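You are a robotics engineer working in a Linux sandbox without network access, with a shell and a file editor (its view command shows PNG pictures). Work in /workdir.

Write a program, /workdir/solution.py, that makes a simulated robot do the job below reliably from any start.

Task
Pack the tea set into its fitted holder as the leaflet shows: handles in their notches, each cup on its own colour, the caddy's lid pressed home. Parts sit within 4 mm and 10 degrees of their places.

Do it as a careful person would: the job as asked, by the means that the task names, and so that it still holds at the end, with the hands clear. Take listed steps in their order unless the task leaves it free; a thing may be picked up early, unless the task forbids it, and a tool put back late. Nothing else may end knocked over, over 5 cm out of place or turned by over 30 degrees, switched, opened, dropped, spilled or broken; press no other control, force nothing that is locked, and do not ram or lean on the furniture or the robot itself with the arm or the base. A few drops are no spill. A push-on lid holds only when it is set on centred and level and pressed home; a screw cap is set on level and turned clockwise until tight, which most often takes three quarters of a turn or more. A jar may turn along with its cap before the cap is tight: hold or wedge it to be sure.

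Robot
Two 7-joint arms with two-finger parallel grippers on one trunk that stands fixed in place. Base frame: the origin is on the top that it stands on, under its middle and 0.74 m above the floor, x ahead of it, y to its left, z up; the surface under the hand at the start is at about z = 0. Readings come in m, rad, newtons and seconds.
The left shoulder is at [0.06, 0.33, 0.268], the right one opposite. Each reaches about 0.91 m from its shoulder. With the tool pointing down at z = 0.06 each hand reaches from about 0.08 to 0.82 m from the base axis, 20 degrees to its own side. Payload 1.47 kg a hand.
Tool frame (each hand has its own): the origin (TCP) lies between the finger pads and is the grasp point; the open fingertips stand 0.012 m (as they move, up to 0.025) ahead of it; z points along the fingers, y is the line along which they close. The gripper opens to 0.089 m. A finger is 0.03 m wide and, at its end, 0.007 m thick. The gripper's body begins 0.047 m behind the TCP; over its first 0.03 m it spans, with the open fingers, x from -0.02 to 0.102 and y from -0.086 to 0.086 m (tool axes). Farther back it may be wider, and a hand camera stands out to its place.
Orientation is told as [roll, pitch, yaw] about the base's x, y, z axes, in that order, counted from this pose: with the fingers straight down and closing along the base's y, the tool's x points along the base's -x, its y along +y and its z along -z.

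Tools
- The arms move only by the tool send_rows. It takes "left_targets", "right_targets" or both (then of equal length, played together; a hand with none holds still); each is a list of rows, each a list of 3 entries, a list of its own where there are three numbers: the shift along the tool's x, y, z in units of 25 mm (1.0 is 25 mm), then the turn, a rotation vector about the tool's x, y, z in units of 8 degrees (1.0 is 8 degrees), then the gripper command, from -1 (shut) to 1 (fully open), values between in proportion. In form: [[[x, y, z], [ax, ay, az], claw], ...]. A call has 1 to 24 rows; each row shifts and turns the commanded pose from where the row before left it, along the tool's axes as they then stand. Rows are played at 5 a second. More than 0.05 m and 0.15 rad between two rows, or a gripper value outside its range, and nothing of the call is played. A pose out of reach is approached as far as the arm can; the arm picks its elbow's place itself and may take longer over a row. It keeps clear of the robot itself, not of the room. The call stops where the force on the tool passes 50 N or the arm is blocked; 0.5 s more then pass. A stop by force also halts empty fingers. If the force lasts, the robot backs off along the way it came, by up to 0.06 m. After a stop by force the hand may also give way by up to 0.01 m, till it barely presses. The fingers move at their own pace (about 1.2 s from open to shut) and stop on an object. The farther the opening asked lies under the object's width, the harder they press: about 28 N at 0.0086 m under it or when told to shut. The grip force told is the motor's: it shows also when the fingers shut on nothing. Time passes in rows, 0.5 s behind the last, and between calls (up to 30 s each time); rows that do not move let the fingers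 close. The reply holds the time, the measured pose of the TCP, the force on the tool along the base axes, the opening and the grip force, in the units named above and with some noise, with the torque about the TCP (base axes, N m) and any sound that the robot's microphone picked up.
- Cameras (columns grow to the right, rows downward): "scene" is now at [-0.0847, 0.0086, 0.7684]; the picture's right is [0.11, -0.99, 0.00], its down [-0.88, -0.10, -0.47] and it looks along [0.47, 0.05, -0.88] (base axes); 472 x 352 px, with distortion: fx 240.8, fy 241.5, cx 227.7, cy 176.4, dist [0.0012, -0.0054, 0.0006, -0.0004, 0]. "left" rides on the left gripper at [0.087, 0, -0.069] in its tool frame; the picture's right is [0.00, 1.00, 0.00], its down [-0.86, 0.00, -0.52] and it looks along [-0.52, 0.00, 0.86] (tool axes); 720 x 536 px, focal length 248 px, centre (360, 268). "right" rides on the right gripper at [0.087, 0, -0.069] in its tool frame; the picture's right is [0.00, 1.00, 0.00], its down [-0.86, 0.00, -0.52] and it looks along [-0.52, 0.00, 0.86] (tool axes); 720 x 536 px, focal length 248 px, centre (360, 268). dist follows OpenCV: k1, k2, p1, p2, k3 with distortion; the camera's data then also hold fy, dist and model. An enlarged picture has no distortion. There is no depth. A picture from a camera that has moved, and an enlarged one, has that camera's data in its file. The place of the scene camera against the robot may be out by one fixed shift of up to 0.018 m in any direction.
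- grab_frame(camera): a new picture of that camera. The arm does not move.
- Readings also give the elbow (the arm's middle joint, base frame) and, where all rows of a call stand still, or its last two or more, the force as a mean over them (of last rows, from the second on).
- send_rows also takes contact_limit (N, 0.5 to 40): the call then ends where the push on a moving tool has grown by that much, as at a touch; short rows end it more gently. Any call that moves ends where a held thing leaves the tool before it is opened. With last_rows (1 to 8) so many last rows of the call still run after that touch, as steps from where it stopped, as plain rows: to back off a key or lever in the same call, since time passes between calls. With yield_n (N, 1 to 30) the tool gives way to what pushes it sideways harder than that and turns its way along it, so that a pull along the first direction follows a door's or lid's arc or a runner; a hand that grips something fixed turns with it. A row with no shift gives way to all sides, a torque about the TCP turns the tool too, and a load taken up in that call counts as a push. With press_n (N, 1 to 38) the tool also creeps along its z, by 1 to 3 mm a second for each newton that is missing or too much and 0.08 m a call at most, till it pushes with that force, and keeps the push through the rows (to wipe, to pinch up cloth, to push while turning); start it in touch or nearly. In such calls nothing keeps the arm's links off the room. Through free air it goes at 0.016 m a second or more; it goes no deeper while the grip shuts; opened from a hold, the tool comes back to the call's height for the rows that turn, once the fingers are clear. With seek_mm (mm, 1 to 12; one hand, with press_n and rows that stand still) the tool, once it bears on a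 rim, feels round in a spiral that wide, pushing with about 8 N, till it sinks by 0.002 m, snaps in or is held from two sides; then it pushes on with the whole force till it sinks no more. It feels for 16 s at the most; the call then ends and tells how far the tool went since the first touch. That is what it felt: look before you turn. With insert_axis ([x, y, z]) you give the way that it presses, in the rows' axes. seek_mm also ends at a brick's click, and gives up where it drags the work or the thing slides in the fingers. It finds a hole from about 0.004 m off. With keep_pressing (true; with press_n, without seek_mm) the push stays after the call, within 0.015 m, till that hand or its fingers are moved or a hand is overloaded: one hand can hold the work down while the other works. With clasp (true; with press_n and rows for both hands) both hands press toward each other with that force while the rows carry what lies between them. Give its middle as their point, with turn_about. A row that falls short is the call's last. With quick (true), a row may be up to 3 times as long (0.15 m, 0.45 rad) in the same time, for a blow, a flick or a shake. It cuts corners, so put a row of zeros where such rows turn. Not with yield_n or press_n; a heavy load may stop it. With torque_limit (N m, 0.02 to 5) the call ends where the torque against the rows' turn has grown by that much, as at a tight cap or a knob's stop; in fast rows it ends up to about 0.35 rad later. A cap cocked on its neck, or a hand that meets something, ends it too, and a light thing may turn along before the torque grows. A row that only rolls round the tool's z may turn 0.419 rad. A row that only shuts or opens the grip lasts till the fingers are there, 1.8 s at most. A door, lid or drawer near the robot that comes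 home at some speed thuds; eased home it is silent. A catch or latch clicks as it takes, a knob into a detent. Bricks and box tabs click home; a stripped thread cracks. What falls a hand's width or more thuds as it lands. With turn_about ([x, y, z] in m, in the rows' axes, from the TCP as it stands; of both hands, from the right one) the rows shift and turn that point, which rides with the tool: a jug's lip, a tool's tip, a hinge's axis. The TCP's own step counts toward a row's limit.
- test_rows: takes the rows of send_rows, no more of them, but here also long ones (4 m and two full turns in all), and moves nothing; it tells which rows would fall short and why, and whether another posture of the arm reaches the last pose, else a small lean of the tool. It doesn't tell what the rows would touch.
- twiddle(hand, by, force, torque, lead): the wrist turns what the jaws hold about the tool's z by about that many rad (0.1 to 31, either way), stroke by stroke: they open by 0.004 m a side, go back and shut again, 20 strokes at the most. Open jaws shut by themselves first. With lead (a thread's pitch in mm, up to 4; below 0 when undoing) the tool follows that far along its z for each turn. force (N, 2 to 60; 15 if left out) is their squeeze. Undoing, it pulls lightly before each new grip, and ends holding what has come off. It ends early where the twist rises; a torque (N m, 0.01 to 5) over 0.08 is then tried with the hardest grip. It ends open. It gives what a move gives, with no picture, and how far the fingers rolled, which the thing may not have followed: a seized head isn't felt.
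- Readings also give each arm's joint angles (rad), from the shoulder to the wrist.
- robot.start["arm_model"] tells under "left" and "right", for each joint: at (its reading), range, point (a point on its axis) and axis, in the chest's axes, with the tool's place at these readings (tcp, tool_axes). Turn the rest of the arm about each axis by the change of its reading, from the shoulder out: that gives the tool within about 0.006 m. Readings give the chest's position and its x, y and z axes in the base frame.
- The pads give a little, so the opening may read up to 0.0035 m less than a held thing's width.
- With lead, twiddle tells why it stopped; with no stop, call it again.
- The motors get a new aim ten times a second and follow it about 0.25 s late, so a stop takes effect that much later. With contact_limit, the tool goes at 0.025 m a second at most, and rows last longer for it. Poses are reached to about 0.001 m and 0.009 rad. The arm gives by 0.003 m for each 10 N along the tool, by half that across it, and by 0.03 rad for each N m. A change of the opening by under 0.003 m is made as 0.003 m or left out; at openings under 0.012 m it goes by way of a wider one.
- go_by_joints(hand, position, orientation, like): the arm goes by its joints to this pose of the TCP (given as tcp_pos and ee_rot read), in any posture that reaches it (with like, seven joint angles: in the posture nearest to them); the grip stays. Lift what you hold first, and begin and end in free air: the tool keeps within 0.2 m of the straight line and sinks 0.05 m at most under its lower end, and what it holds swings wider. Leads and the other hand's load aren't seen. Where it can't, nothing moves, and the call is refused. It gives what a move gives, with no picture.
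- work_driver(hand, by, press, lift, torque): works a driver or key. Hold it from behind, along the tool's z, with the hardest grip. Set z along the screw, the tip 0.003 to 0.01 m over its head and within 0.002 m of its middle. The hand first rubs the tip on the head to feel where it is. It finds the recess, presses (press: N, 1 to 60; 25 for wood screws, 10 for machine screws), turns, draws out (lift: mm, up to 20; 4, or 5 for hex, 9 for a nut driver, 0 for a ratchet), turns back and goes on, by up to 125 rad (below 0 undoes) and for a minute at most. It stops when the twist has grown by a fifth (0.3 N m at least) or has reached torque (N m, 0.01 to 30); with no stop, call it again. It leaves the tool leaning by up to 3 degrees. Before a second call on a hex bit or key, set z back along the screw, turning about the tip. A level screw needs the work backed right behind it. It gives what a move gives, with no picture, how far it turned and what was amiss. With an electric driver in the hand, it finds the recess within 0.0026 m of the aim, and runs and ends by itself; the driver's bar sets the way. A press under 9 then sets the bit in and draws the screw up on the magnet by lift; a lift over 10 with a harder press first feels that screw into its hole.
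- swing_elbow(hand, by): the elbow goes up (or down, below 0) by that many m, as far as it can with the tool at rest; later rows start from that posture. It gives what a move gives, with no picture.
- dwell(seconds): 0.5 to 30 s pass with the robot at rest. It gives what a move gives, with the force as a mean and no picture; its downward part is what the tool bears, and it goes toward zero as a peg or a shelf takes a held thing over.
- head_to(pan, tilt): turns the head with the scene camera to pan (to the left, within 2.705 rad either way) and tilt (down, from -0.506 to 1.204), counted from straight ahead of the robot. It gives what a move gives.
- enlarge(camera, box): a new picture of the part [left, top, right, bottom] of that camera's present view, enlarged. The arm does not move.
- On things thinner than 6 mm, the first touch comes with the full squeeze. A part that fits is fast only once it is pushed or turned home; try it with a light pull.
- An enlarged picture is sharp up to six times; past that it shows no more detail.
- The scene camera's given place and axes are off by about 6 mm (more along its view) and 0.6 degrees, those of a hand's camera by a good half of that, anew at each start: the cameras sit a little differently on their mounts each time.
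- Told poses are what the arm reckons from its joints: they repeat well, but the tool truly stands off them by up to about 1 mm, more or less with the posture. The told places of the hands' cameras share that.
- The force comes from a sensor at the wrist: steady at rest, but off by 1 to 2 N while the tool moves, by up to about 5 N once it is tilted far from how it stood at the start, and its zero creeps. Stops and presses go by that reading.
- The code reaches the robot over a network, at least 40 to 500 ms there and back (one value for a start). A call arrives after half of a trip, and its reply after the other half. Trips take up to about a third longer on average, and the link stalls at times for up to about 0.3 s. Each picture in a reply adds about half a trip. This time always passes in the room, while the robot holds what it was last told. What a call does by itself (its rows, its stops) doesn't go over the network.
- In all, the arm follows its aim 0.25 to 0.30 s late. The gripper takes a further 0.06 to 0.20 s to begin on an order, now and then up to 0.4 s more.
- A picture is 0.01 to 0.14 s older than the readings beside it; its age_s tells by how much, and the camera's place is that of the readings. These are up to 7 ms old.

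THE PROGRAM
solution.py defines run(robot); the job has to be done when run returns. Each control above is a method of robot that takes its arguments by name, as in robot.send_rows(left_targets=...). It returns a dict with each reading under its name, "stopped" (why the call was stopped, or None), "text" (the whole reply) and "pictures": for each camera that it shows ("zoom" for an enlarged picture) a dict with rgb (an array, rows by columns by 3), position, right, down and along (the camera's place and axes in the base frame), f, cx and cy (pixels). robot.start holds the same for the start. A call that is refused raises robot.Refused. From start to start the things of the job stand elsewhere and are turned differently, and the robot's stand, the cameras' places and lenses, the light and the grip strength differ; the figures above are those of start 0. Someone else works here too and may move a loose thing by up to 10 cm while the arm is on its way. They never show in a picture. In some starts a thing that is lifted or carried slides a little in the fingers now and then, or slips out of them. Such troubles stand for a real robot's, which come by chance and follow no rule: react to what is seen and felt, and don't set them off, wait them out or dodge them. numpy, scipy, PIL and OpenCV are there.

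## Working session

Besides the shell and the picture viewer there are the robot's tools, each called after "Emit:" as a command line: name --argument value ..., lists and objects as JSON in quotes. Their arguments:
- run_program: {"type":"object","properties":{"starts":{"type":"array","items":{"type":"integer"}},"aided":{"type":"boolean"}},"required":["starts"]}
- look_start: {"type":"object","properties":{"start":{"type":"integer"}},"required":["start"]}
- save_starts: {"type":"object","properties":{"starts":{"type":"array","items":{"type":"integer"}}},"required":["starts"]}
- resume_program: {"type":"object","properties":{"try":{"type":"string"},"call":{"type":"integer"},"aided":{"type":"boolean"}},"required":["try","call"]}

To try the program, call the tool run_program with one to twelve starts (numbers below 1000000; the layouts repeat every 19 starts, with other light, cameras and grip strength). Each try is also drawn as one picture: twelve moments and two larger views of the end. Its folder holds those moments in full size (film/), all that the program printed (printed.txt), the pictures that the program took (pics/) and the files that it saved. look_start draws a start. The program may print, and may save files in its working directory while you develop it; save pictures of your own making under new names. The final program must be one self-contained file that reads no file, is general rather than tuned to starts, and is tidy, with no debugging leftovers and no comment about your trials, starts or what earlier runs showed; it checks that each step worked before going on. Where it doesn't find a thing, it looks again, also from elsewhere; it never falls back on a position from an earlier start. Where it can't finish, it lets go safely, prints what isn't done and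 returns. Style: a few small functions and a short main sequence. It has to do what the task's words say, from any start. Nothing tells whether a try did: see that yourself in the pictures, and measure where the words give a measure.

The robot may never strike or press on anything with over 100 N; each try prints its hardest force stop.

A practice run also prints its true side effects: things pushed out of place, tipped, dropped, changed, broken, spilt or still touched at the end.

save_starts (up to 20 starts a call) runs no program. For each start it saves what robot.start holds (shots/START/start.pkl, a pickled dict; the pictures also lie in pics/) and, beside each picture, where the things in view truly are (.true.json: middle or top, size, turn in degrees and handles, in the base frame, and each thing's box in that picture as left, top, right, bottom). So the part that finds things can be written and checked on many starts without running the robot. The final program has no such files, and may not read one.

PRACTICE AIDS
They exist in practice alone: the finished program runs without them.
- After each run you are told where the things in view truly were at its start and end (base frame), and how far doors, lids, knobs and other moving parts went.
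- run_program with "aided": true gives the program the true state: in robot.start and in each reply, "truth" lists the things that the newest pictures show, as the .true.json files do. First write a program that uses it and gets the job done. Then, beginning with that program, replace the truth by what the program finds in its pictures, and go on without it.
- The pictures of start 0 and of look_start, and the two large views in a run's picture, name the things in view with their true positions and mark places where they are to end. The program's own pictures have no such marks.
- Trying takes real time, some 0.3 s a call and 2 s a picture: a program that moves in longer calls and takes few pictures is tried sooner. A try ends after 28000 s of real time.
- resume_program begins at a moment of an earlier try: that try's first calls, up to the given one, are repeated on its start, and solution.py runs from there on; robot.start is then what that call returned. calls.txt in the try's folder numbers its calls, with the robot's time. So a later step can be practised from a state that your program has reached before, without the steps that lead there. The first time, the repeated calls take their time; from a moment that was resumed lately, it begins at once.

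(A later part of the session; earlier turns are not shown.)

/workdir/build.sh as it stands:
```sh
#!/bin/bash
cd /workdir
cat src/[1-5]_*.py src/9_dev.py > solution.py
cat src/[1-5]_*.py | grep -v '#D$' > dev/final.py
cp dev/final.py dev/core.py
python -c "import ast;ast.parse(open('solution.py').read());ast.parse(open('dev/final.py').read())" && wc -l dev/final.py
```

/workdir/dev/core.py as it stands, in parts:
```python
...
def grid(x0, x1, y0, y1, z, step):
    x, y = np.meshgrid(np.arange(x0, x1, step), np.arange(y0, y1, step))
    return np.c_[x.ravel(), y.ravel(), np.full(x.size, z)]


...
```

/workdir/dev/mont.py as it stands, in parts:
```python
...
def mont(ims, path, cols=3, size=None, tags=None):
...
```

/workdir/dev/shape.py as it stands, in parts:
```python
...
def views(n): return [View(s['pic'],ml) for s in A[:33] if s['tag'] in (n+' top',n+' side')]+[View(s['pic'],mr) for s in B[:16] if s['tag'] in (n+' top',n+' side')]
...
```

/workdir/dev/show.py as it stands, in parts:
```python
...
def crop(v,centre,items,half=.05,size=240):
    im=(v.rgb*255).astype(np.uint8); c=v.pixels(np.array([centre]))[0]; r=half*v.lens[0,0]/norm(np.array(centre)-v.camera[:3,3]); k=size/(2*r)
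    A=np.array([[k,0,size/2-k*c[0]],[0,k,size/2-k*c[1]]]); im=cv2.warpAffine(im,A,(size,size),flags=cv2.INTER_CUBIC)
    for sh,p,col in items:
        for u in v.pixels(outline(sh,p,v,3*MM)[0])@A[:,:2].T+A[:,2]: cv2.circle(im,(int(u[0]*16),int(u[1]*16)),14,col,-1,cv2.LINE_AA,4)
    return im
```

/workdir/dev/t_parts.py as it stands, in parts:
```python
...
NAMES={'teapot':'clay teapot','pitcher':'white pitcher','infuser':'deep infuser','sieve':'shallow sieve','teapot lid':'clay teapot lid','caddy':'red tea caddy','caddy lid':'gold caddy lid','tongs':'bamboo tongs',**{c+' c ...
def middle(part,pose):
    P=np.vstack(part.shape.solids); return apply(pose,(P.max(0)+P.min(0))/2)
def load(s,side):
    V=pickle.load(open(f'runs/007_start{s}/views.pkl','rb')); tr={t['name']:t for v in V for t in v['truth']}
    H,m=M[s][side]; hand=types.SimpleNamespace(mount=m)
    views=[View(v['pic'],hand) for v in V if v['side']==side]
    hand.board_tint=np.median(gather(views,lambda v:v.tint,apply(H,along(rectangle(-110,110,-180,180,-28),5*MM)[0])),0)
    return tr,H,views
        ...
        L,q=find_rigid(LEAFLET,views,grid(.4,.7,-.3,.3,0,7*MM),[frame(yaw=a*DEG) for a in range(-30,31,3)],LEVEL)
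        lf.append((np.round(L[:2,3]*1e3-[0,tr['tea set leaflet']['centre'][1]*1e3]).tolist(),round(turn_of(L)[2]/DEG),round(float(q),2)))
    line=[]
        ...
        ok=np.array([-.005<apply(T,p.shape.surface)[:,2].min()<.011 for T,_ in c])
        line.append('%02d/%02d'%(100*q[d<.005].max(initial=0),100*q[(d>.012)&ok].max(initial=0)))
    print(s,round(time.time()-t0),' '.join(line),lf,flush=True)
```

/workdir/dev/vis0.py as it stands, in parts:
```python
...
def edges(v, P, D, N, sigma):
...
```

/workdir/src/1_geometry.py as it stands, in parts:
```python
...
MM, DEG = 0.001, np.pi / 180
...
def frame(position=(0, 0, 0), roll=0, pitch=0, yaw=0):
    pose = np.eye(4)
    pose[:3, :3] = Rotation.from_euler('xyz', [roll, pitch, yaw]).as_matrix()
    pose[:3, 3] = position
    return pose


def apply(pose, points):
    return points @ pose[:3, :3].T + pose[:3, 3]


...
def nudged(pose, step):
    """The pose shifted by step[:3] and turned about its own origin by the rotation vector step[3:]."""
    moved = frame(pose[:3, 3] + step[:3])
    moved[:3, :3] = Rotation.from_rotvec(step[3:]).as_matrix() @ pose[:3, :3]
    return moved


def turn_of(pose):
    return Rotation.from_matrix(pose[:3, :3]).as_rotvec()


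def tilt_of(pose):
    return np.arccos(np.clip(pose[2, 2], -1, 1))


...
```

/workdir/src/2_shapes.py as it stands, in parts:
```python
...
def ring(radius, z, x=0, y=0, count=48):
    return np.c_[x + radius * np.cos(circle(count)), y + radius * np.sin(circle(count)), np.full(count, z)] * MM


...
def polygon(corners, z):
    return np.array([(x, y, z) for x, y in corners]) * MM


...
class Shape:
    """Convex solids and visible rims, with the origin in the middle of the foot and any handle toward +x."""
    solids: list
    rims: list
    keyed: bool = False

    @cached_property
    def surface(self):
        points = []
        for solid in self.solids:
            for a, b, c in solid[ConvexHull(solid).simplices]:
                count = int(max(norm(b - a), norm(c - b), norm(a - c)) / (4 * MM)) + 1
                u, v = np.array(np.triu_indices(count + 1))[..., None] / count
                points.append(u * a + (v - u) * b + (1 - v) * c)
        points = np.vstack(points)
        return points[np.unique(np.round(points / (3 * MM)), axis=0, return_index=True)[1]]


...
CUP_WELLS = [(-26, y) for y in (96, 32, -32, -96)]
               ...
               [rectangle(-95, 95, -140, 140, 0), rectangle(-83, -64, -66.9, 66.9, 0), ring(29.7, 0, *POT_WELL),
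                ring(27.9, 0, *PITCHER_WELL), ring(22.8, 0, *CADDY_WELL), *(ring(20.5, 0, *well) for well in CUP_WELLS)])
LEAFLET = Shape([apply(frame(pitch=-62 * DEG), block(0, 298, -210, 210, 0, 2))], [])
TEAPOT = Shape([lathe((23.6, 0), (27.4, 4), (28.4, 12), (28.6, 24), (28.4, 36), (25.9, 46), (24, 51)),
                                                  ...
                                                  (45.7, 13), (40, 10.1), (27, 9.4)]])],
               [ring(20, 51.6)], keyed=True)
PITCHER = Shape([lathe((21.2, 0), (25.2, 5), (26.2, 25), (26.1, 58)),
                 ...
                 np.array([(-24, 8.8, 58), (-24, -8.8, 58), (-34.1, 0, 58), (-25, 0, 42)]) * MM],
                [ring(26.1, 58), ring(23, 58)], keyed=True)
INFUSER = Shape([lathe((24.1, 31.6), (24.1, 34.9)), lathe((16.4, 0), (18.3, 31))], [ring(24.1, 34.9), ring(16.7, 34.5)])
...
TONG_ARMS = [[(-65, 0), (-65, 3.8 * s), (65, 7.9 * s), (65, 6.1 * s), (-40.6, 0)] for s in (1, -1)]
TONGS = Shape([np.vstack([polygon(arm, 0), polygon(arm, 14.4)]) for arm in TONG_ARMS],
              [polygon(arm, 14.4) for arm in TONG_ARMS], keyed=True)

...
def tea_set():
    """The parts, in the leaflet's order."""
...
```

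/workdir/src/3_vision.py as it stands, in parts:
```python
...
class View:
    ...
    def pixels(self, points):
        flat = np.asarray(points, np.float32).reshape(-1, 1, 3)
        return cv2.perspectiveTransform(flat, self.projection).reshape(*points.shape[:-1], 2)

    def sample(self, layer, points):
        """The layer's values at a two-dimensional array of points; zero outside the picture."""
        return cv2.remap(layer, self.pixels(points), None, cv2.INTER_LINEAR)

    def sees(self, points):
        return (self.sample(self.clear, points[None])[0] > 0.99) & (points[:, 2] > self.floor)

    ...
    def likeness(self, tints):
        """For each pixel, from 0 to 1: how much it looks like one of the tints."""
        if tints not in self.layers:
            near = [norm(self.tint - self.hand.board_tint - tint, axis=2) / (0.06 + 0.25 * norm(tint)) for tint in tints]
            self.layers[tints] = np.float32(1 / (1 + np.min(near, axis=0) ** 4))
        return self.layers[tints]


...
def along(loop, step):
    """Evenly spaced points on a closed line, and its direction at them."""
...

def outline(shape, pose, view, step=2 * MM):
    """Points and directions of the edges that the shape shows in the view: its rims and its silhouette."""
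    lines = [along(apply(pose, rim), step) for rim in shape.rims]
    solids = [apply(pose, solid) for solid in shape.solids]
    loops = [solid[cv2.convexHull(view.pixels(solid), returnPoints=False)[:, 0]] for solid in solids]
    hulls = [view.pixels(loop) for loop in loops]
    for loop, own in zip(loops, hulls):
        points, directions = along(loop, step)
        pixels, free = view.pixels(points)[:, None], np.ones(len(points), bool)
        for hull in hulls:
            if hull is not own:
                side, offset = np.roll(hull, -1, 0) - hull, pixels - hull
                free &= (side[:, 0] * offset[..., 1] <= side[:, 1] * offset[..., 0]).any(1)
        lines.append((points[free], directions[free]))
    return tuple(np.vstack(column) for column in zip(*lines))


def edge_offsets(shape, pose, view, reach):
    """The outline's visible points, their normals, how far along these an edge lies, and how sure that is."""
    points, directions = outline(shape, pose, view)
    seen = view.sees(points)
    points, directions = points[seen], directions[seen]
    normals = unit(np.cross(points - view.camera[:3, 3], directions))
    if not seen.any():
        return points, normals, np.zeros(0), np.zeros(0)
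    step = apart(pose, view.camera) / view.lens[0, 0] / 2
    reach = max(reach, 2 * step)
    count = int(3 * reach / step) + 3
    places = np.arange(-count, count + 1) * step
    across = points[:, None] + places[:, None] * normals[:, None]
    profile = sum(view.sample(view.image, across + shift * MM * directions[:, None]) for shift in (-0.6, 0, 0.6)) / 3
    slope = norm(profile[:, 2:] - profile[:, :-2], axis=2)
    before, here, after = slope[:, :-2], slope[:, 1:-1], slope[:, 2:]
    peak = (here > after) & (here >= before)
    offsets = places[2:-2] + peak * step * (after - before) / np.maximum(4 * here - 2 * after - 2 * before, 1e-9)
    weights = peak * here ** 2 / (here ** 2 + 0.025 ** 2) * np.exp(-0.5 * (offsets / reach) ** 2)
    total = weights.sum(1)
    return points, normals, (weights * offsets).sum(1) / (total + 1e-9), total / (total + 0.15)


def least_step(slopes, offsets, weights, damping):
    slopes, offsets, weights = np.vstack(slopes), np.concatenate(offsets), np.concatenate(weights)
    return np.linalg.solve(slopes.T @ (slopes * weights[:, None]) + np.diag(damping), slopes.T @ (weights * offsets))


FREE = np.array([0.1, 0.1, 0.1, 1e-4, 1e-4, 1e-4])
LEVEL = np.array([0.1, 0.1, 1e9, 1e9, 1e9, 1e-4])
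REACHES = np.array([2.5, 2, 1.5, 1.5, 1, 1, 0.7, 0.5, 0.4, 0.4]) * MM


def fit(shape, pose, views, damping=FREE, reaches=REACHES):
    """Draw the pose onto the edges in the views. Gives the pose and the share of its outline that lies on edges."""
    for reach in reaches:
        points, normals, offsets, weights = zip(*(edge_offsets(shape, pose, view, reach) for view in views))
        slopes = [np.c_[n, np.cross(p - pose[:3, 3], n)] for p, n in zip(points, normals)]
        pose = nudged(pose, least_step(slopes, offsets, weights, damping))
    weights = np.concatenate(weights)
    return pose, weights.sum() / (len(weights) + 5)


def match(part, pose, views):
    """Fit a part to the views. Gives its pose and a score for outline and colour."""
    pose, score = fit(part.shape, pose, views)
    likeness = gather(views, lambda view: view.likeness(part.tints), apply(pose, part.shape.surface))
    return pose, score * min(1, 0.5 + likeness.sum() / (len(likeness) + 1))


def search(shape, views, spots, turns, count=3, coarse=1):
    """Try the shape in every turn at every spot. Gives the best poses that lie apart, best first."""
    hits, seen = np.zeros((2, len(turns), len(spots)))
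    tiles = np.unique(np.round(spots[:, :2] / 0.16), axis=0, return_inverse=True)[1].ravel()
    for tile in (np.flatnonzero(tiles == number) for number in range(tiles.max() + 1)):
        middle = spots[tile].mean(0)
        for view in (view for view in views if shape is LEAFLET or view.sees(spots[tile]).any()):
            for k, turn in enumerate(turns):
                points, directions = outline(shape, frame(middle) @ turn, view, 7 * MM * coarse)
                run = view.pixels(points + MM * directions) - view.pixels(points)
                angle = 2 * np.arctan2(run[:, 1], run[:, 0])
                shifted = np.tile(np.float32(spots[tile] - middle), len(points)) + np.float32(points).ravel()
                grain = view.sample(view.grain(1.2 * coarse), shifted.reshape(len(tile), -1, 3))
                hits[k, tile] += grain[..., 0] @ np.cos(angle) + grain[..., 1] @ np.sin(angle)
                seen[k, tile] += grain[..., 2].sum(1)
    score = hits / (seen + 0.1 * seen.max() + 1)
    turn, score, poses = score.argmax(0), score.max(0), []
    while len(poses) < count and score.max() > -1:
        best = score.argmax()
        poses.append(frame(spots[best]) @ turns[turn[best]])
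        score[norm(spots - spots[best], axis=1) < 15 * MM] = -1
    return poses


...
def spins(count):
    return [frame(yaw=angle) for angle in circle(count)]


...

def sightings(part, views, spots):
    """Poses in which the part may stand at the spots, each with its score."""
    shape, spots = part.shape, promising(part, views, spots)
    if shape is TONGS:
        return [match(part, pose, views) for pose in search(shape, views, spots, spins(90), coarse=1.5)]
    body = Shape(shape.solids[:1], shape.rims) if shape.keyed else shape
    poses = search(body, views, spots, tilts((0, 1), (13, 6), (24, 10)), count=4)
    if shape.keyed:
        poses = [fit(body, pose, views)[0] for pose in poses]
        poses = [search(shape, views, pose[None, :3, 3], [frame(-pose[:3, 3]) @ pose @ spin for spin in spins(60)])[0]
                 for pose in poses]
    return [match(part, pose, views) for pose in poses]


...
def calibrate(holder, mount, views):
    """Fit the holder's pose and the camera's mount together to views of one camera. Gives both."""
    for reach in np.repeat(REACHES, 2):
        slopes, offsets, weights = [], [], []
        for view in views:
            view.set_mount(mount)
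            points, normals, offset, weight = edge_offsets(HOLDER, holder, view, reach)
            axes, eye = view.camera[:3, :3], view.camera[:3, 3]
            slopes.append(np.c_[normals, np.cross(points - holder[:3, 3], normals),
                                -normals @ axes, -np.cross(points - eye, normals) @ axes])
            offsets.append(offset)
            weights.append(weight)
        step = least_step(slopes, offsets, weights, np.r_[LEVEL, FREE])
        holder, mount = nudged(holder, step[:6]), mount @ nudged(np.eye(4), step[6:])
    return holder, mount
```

View /workdir/view/a.png

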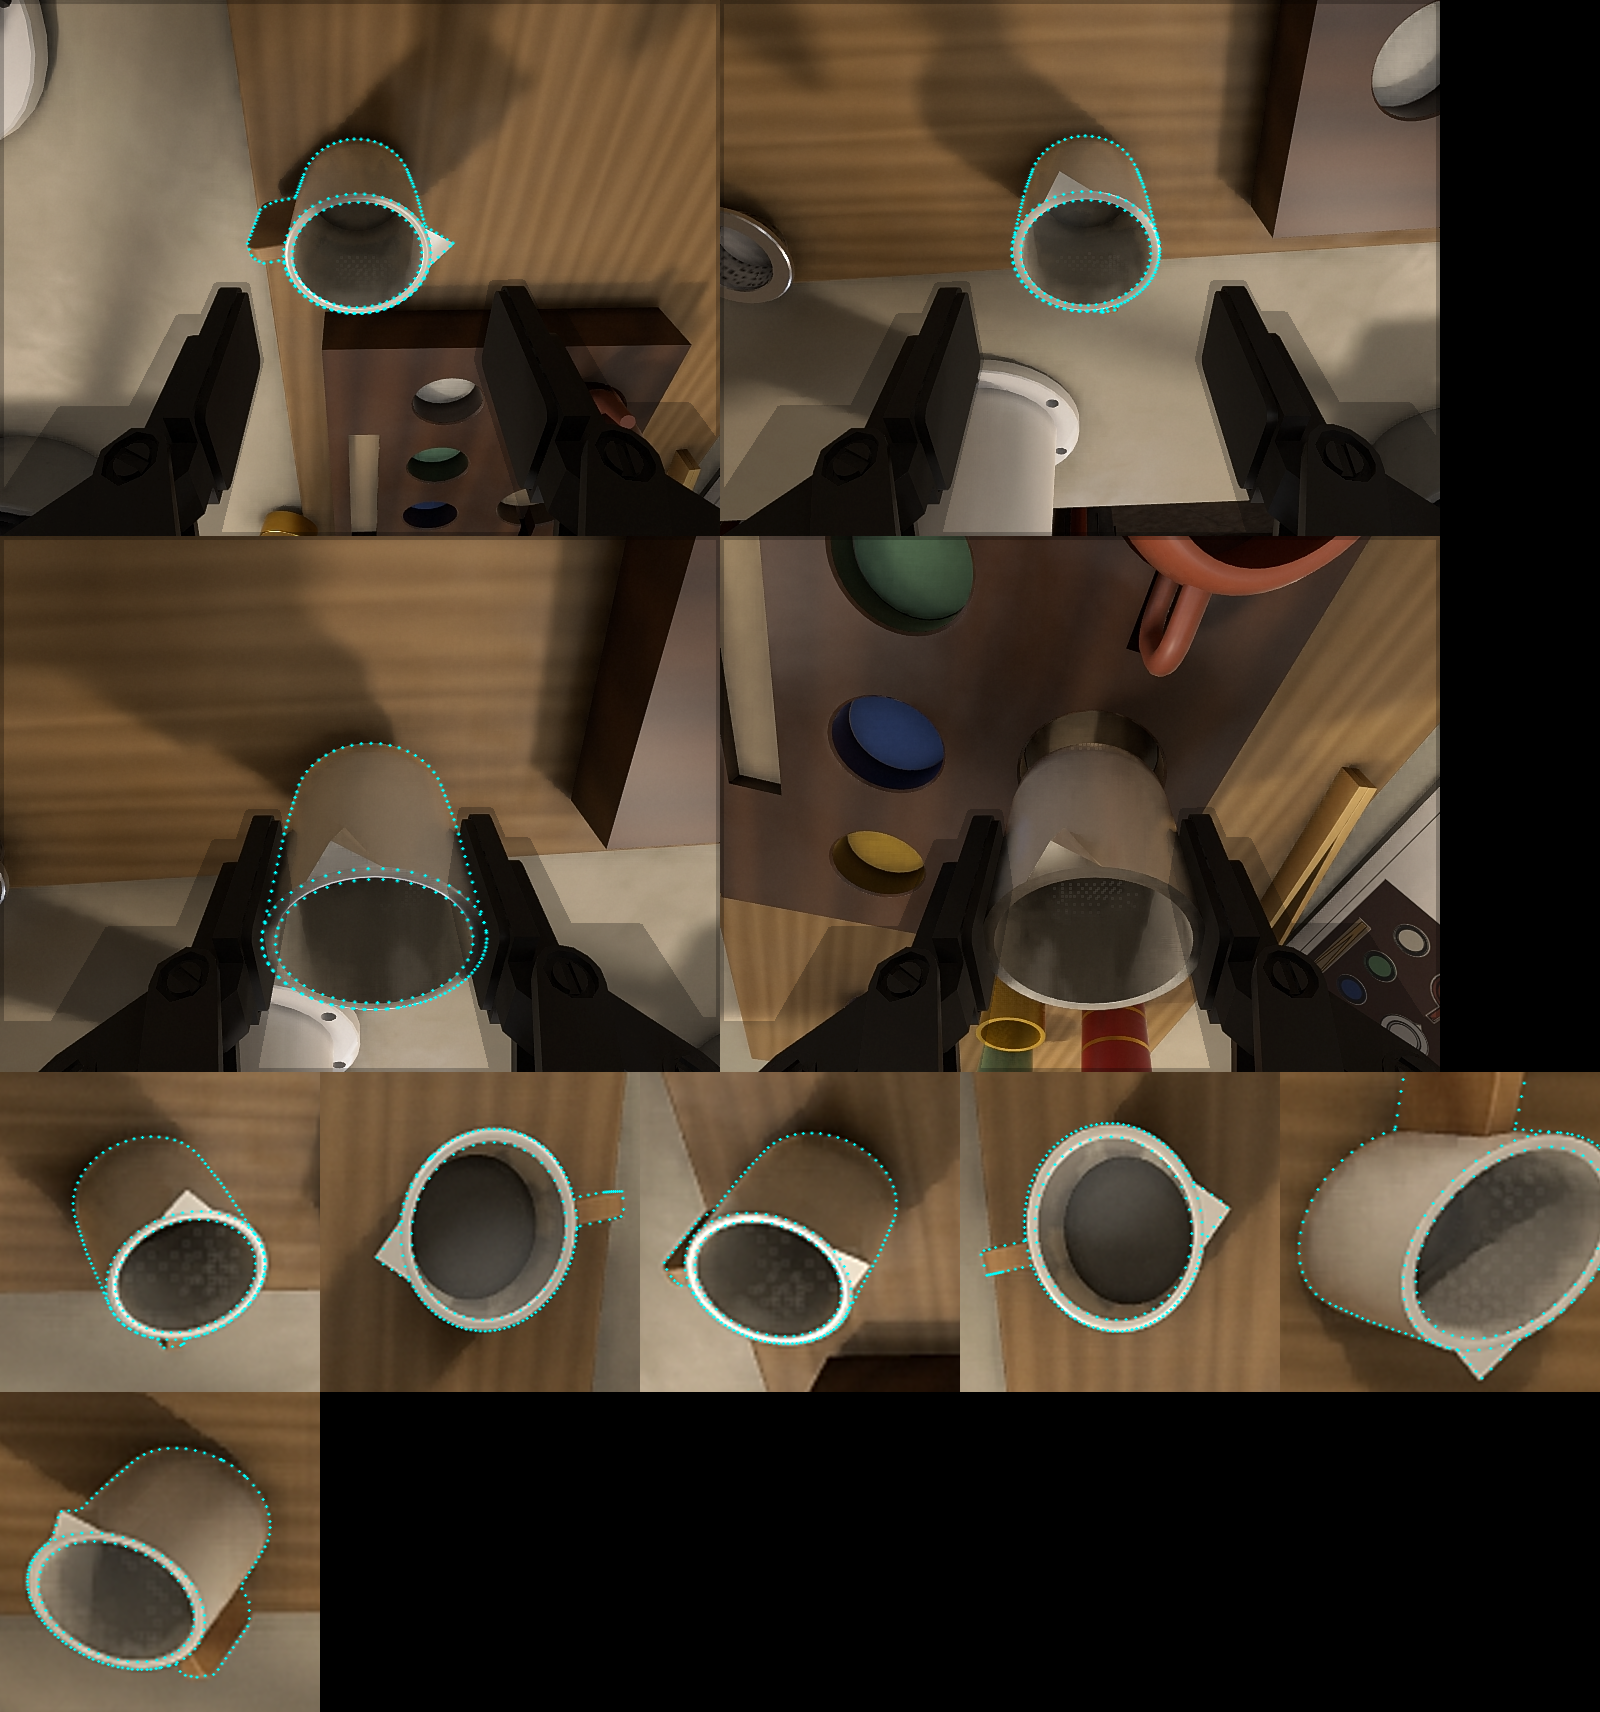

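```bash
cd /workdir && python - <<'E'
s=open('src/2_shapes.py').read()
s=s.replace('''    """Convex solids and visible rims, with the origin in the middle of the foot and any handle toward +x."""
    solids: list
    rims: list
    keyed: bool = False
''','''    """Convex solids and rims, with the origin in the middle of the foot and any handle toward +x."""
    solids: list
    rims: list
    round_to: float = np.inf    # the radius within which it looks the same however it is turned

    @property
    def keyed(self):
        return self.round_to < np.inf

    def beyond_round(self, pose, points):
        return norm(apply(inv(pose), points)[:, :2], axis=1) > self.round_to * MM

    @cached_property
    def faces(self):
        return [np.unique(ConvexHull(solid).equations.round(6), axis=0) for solid in self.solids]
''')
s=s.replace("for well in CUP_WELLS)])","for well in CUP_WELLS)], 0)").replace("210, 0, 2))], [])","210, 0, 2))], [], 0)")
s=s.replace("[ring(20, 51.6)], keyed=True)","[ring(20, 51.6)], 30)")
s=s.replace("[ring(26.1, 58), ring(23, 58)], keyed=True)","[ring(26.1, 58), ring(23, 58), polygon([(-24.5, 8.4), (-34.1, 0), (-24.5, -8.4), (-34.1, 0)], 58)[:3]], 27)")
s=s.replace("polygon([(-24.5, 8.4), (-34.1, 0), (-24.5, -8.4), (-34.1, 0)], 58)[:3]","polygon([(-24.5, 8.4), (-34.1, 0), (-24.5, -8.4)], 58)")
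s=s.replace("for arm in TONG_ARMS], keyed=True)","for arm in TONG_ARMS], 0)")
open('src/2_shapes.py','w').write(s)

s=open('src/3_vision.py').read()
a=s.index("def outline("); b=s.index("def edge_offsets")
s=s[:a]+'''def outline(shape, pose, view, step=2 * MM):
    """Points and directions of the edges that the shape shows in the view: its rims and its silhouettes."""
    loops = [solid[cv2.convexHull(view.pixels(apply(pose, solid)), returnPoints=False)[:, 0]] for solid in shape.solids]
    points, directions = (np.vstack(column) for column in zip(*(along(loop, step) for loop in shape.rims + loops)))
    eye, shown = apply(inv(pose), view.camera[:3, 3]), np.ones(len(points), bool)
    for loop, faces in zip(loops, shape.faces):
        front = faces[faces[:, :3] @ eye + faces[:, 3] > 0]
        sides = np.cross(loop - eye, np.roll(loop, -1, 0) - eye)
        shown &= (points @ front[:, :3].T + front[:, 3] > -0.6 * MM).any(1) | ((points - eye) @ sides.T < 0).any(1)
    return apply(pose, points[shown]), directions[shown] @ pose[:3, :3].T


def support(view, points, directions, shifts, blur=1.2):
    """For each shift of an outline: how well its points lie on edges that run its way, and how many are seen."""
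    run = view.pixels(points + MM * directions) - view.pixels(points)
    angle = 2 * np.arctan2(run[:, 1], run[:, 0])
    shifted = np.tile(np.float32(shifts), len(points)) + np.float32(points).ravel()
    grain = view.sample(view.grain(blur), shifted.reshape(len(shifts), -1, 3))
    return grain[..., 0] @ np.cos(angle) + grain[..., 1] @ np.sin(angle), grain[..., 2].sum(1)


def evidence(shape, pose, views, keys_only=False):
    """The support for the outline, or for its handle and spout alone, and the number of points seen."""
    total = np.zeros(2)
    for view in views:
        points, directions = outline(shape, pose, view)
        seen = view.sees(points) & (shape.beyond_round(pose, points) if keys_only else True)
        if seen.any():
            total += np.ravel(support(view, points[seen], directions[seen], np.zeros((1, 3))))
    return total


'''+s[b:]
a=s.index("FREE = np.array"); b=s.index("def match(")
s=s[:a]+'''FREE = np.array([0.1, 0.1, 0.1, 1e-4, 1e-4, 1e-4])
UPRIGHT = np.array([0.1, 0.1, 0.1, 1e9, 1e9, 1e-4])
LEVEL = np.array([0.1, 0.1, 1e9, 1e9, 1e9, 1e-4])
REACHES = np.array([2.5, 2, 1.5, 1.5, 1, 1, 0.7, 0.5, 0.4, 0.4]) * MM


def fit(shape, pose, views, damping=FREE, reaches=REACHES):
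    """Draw the pose onto the edges in the views. Gives the pose and the share of its outline that lies on edges."""
    for reach in reaches:
        points, normals, offsets, weights = map(np.concatenate, zip(*(edge_offsets(shape, pose, view, reach) for view in views)))
        levers, axis = np.cross(points - pose[:3, 3], normals), pose[:3, 2]
        levers -= np.outer(levers @ axis * ~shape.beyond_round(pose, points), axis)
        pose = nudged(pose, least_step(np.c_[normals, levers], offsets, weights, damping))
    hits, seen = evidence(shape, pose, views)
    return pose, hits / (seen + 10)


'''+s[b:]
s=s.replace("    slopes, offsets, weights = np.vstack(slopes), np.concatenate(offsets), np.concatenate(weights)\n","")
s=s.replace("least_step(slopes, offsets, weights, np.r_[LEVEL, FREE])","least_step(*map(np.concatenate, (slopes, offsets, weights)), np.r_[LEVEL, FREE])")
a=s.index("                points, directions = outline(shape, frame(middle)"); b=s.index("    score = hits / (seen + 0.1")
s=s[:a]+'''                lines = outline(shape, frame(middle) @ turn, view, 7 * MM * coarse)
                tally[:, k, tile] += support(view, *lines, spots[tile] - middle, 1.2 * coarse)
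'''+s[b:]
s=s.replace("hits, seen = np.zeros((2, len(turns), len(spots)))","hits, seen = tally = np.zeros((2, len(turns), len(spots)))")
s=s.replace('''        poses = [fit(body, pose, views)[0] for pose in poses]
        poses = [search(shape, views, pose[None, :3, 3], [frame(-pose[:3, 3]) @ pose @ spin for spin in spins(60)])[0]
                 for pose in poses]
''','''        poses = [turned(shape, fit(body, pose, views)[0], views) for pose in poses[:2]]
''')
s=s.replace('''def sightings(''','''def turned(shape, pose, views):
    """The pose turned about its own axis so that handle and spout lie best on edges."""
    return max((pose @ spin for spin in spins(90)), key=lambda trial: evidence(shape, trial, views, True) @ (1, -0.1))


def sightings(''')
s=s.replace("def match(part, pose, views):","def match(part, pose, views, damping=FREE):").replace("pose, score = fit(part.shape, pose, views)\n","pose, score = fit(part.shape, pose, views, damping)\n")
open('src/3_vision.py','w').write(s)
s=open('dev/t_parts.py').read()
s=s.replace("        line.append(","""        if p.shape.keyed:
            T=c[np.argmax(q)][0]; e=(np.arctan2(T[1,0],T[0,0])/DEG-tr[NAMES[p.name]]['yaw']+180)%360-180
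            if abs(e)>3: lf.append((p.name,round(e)))
        line.append(""").replace("lf.append((np.round(L[:2,3]*1e3-[0,tr['tea set leaflet']['centre'][1]*1e3]).tolist(),round(turn_of(L)[2]/DEG),round(float(q),2)))","lf.append(round(float(q),2))")
open('dev/t_parts.py','w').write(s)
E
./build.sh; echo "      pot   pitch infus sieve plid  caddy glid  white green blue  yell  tongs"; (timeout 570 python dev/t_parts.py 19 20 21 24 25 27 & timeout 570 python dev/t_parts.py 22 23 26 28 29 30; wait)
```

```text
828 dev/final.py
      pot   pitch infus sieve plid  caddy glid  white green blue  yell  tongs
19 24 52/14 69/16 54/39 48/37 51/34 74/46 73/25 78/39 73/63 74/52 79/00 65/51 [0.69, 0.72]
22 24 50/12 67/00 55/42 42/35 46/24 76/45 75/33 80/43 70/57 00/48 82/00 71/64 [0.7, 0.73]
20 22 52/00 70/00 61/49 55/48 46/44 75/48 76/23 80/42 62/60 73/51 80/00 76/62 [0.68, 0.62]
23 23 48/14 69/00 67/43 66/32 45/26 73/49 70/37 78/45 74/56 67/46 80/24 75/63 [0.52, 0.52]
21 22 52/16 66/13 47/42 52/40 46/33 74/52 74/16 81/41 77/57 00/50 83/00 71/57 [0.66, 0.8]
26 23 50/00 68/49 50/45 37/42 45/52 71/53 73/36 81/37 63/59 60/52 73/00 73/60 [0.55, 0.55]
24 23 51/00 64/17 53/48 53/45 52/47 74/53 70/28 82/39 65/60 68/52 78/52 71/54 [0.71, 0.73]
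28 23 50/14 68/00 58/33 58/39 54/27 75/52 76/39 62/37 59/46 69/75 81/00 67/58 [0.69, 0.75]
25 23 54/00 73/00 61/45 61/39 48/20 73/57 67/32 73/46 78/51 72/47 81/00 73/59 [0.74, 0.67]
29 22 55/00 72/23 56/52 51/49 43/37 76/51 75/28 82/45 67/60 70/50 76/00 68/53 [0.68, 0.66]
27 22 54/00 71/00 56/41 53/37 50/42 73/49 75/28 76/45 76/55 69/48 77/20 75/60 [0.66, 0.66]
30 23 52/14 69/21 60/40 56/36 51/28 76/45 72/37 60/42 74/44 72/44 80/21 73/65 [0.67, 0.61]
```

```bash
cd /workdir && python - <<'E'
s=open('src/3_vision.py').read()
s=s.replace("(0.06 + 0.25 * norm(tint))","(0.07 + 0.17 * norm(tint))")
s=s.replace("score * min(1, 0.5 + likeness.sum() / (len(likeness) + 1))","score * min(1, 0.2 + 1.5 * likeness.sum() / (len(likeness) + 1))")
open('src/3_vision.py','w').write(s)
s=open('dev/t_parts.py').read()
s=s.replace("        line.append(","""        f=(d>.012)&ok
        if q[f].max(initial=0)>.85*q[d<.005].max(initial=0):
            T=c[np.argmax(q*f)][0]; n=min(tr,key=lambda n:norm(tr[n]['centre']-middle(p,T))); lf.append((p.name,'on',n,round(norm(tr[n]['centre']-middle(p,T))*1e3)))
        line.append(""").replace("lf.append(round(float(q),2))","pass")
open('dev/t_parts.py','w').write(s)
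E
./build.sh; echo "      pot   pitch infus sieve plid  caddy glid  white green blue  yell  tongs"; (timeout 570 python dev/t_parts.py 19 20 21 24 25 27 & timeout 570 python dev/t_parts.py 22 23 26 28 29 30; wait)
```

```text
828 dev/final.py
      pot   pitch infus sieve plid  caddy glid  white green blue  yell  tongs
22 23 50/07 67/00 55/42 42/35 46/24 76/45 65/23 80/43 70/31 00/22 78/00 71/64 [('blue cup', 'on', 'small white cup', 1), ('tongs', 'on', 'bamboo tongs', 14)]
19 23 52/09 69/16 54/39 48/37 51/34 74/47 70/18 78/39 73/39 74/25 76/00 63/46 []
20 21 52/00 70/00 61/49 55/45 46/44 75/48 76/15 80/42 62/34 73/24 72/00 74/53 [('teapot lid', 'on', 'clay teapot', 45)]
23 22 48/09 69/00 67/43 66/32 45/24 71/49 64/24 78/45 74/31 67/20 69/10 75/63 []
26 21 50/00 68/48 50/45 37/42 45/52 69/52 60/24 81/37 63/33 60/24 62/00 71/60 [('infuser', 'on', 'small white cup', 2), ('sieve', 'on', 'clay teapot', 73), ('teapot lid', 'on', 'clay teapot lid', 13)]
21 22 52/09 66/10 47/42 52/40 46/33 74/52 69/06 81/41 77/31 00/22 75/00 71/57 [('infuser', 'on', 'small white cup', 3), ('blue cup', 'on', 'small white cup', 1)]
28 22 50/08 68/00 58/33 58/39 54/27 75/49 76/29 62/42 59/25 69/17 76/00 61/53 [('tongs', 'on', 'bamboo tongs', 13)]
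24 22 51/00 64/13 53/48 53/45 52/47 73/52 70/22 82/39 65/34 68/24 72/44 71/50 [('infuser', 'on', 'small white cup', 11), ('sieve', 'on', 'small white cup', 12), ('teapot lid', 'on', 'clay teapot', 56)]
29 21 55/00 72/20 56/52 51/49 43/37 71/51 70/19 82/45 67/33 70/22 63/14 64/49 [('infuser', 'on', 'small white cup', 6), ('sieve', 'on', 'small white cup', 13), ('teapot lid', 'on', 'clay teapot', 50)]
25 22 54/09 73/00 61/45 61/39 44/18 73/55 67/23 73/46 78/27 72/21 80/00 73/59 []
30 21 52/08 69/19 60/40 56/36 51/28 76/50 59/28 60/42 74/22 72/20 75/00 73/65 [('tongs', 'on', 'bamboo tongs', 15)]
27 20 54/00 71/00 56/41 53/37 50/42 73/49 75/12 76/45 76/30 69/23 63/08 71/51 [('teapot lid', 'on', 'clay teapot', 44)]
```

```bash
cd /workdir && cat > /tmp/m.py <<'E'
import sys; sys.path.insert(0,'dev')
from t_parts import *; from show import *
ims=[];tags=[]
for s,name in ((26,'teapot lid'),(24,'teapot lid'),(26,'sieve')):
    tr,H,views=load(s,'left'); p=[p for p in tea_set() if p.name==name][0]
    spots=grid(.04,.57,-.62,.62,4.5*MM,2.5*MM); spots=spots[(np.abs(apply(inv(H),spots))[:,:2]>[.105,.15]).any(1)]
    c=sorted(sightings(p,views,spots),key=lambda c:-c[1])[:2]
    for T,q in c:
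        vs=[v for v in views if v.sees(T[None,:3,3])[0]]; print(s,name,np.round(T[:3,3]*1e3),round(tilt_of(T)/DEG),round(q,2),len(vs))
        for v in (vs*3)[:3]: ims.append(crop(v,T[:3,3],[(p.shape,T,(0,255,255))],.05,220)); tags.append('%d %.2f'%(s,q))
mont(ims,'view/a.png',6,None,tags)
E
python /tmp/m.py
```

```text
26 teapot lid [202. 269.   8.] 2 0.46 3
26 teapot lid [483. 292.   4.] 26 0.23 3
24 teapot lid [512. 231.   5.] 18 0.53 3
24 teapot lid [523. 233.   2.] 13 0.28 3
26 sieve [ 351. -209.    5.] 16 0.39 2
26 sieve [360. 473.  11.] 16 0.39 2
```

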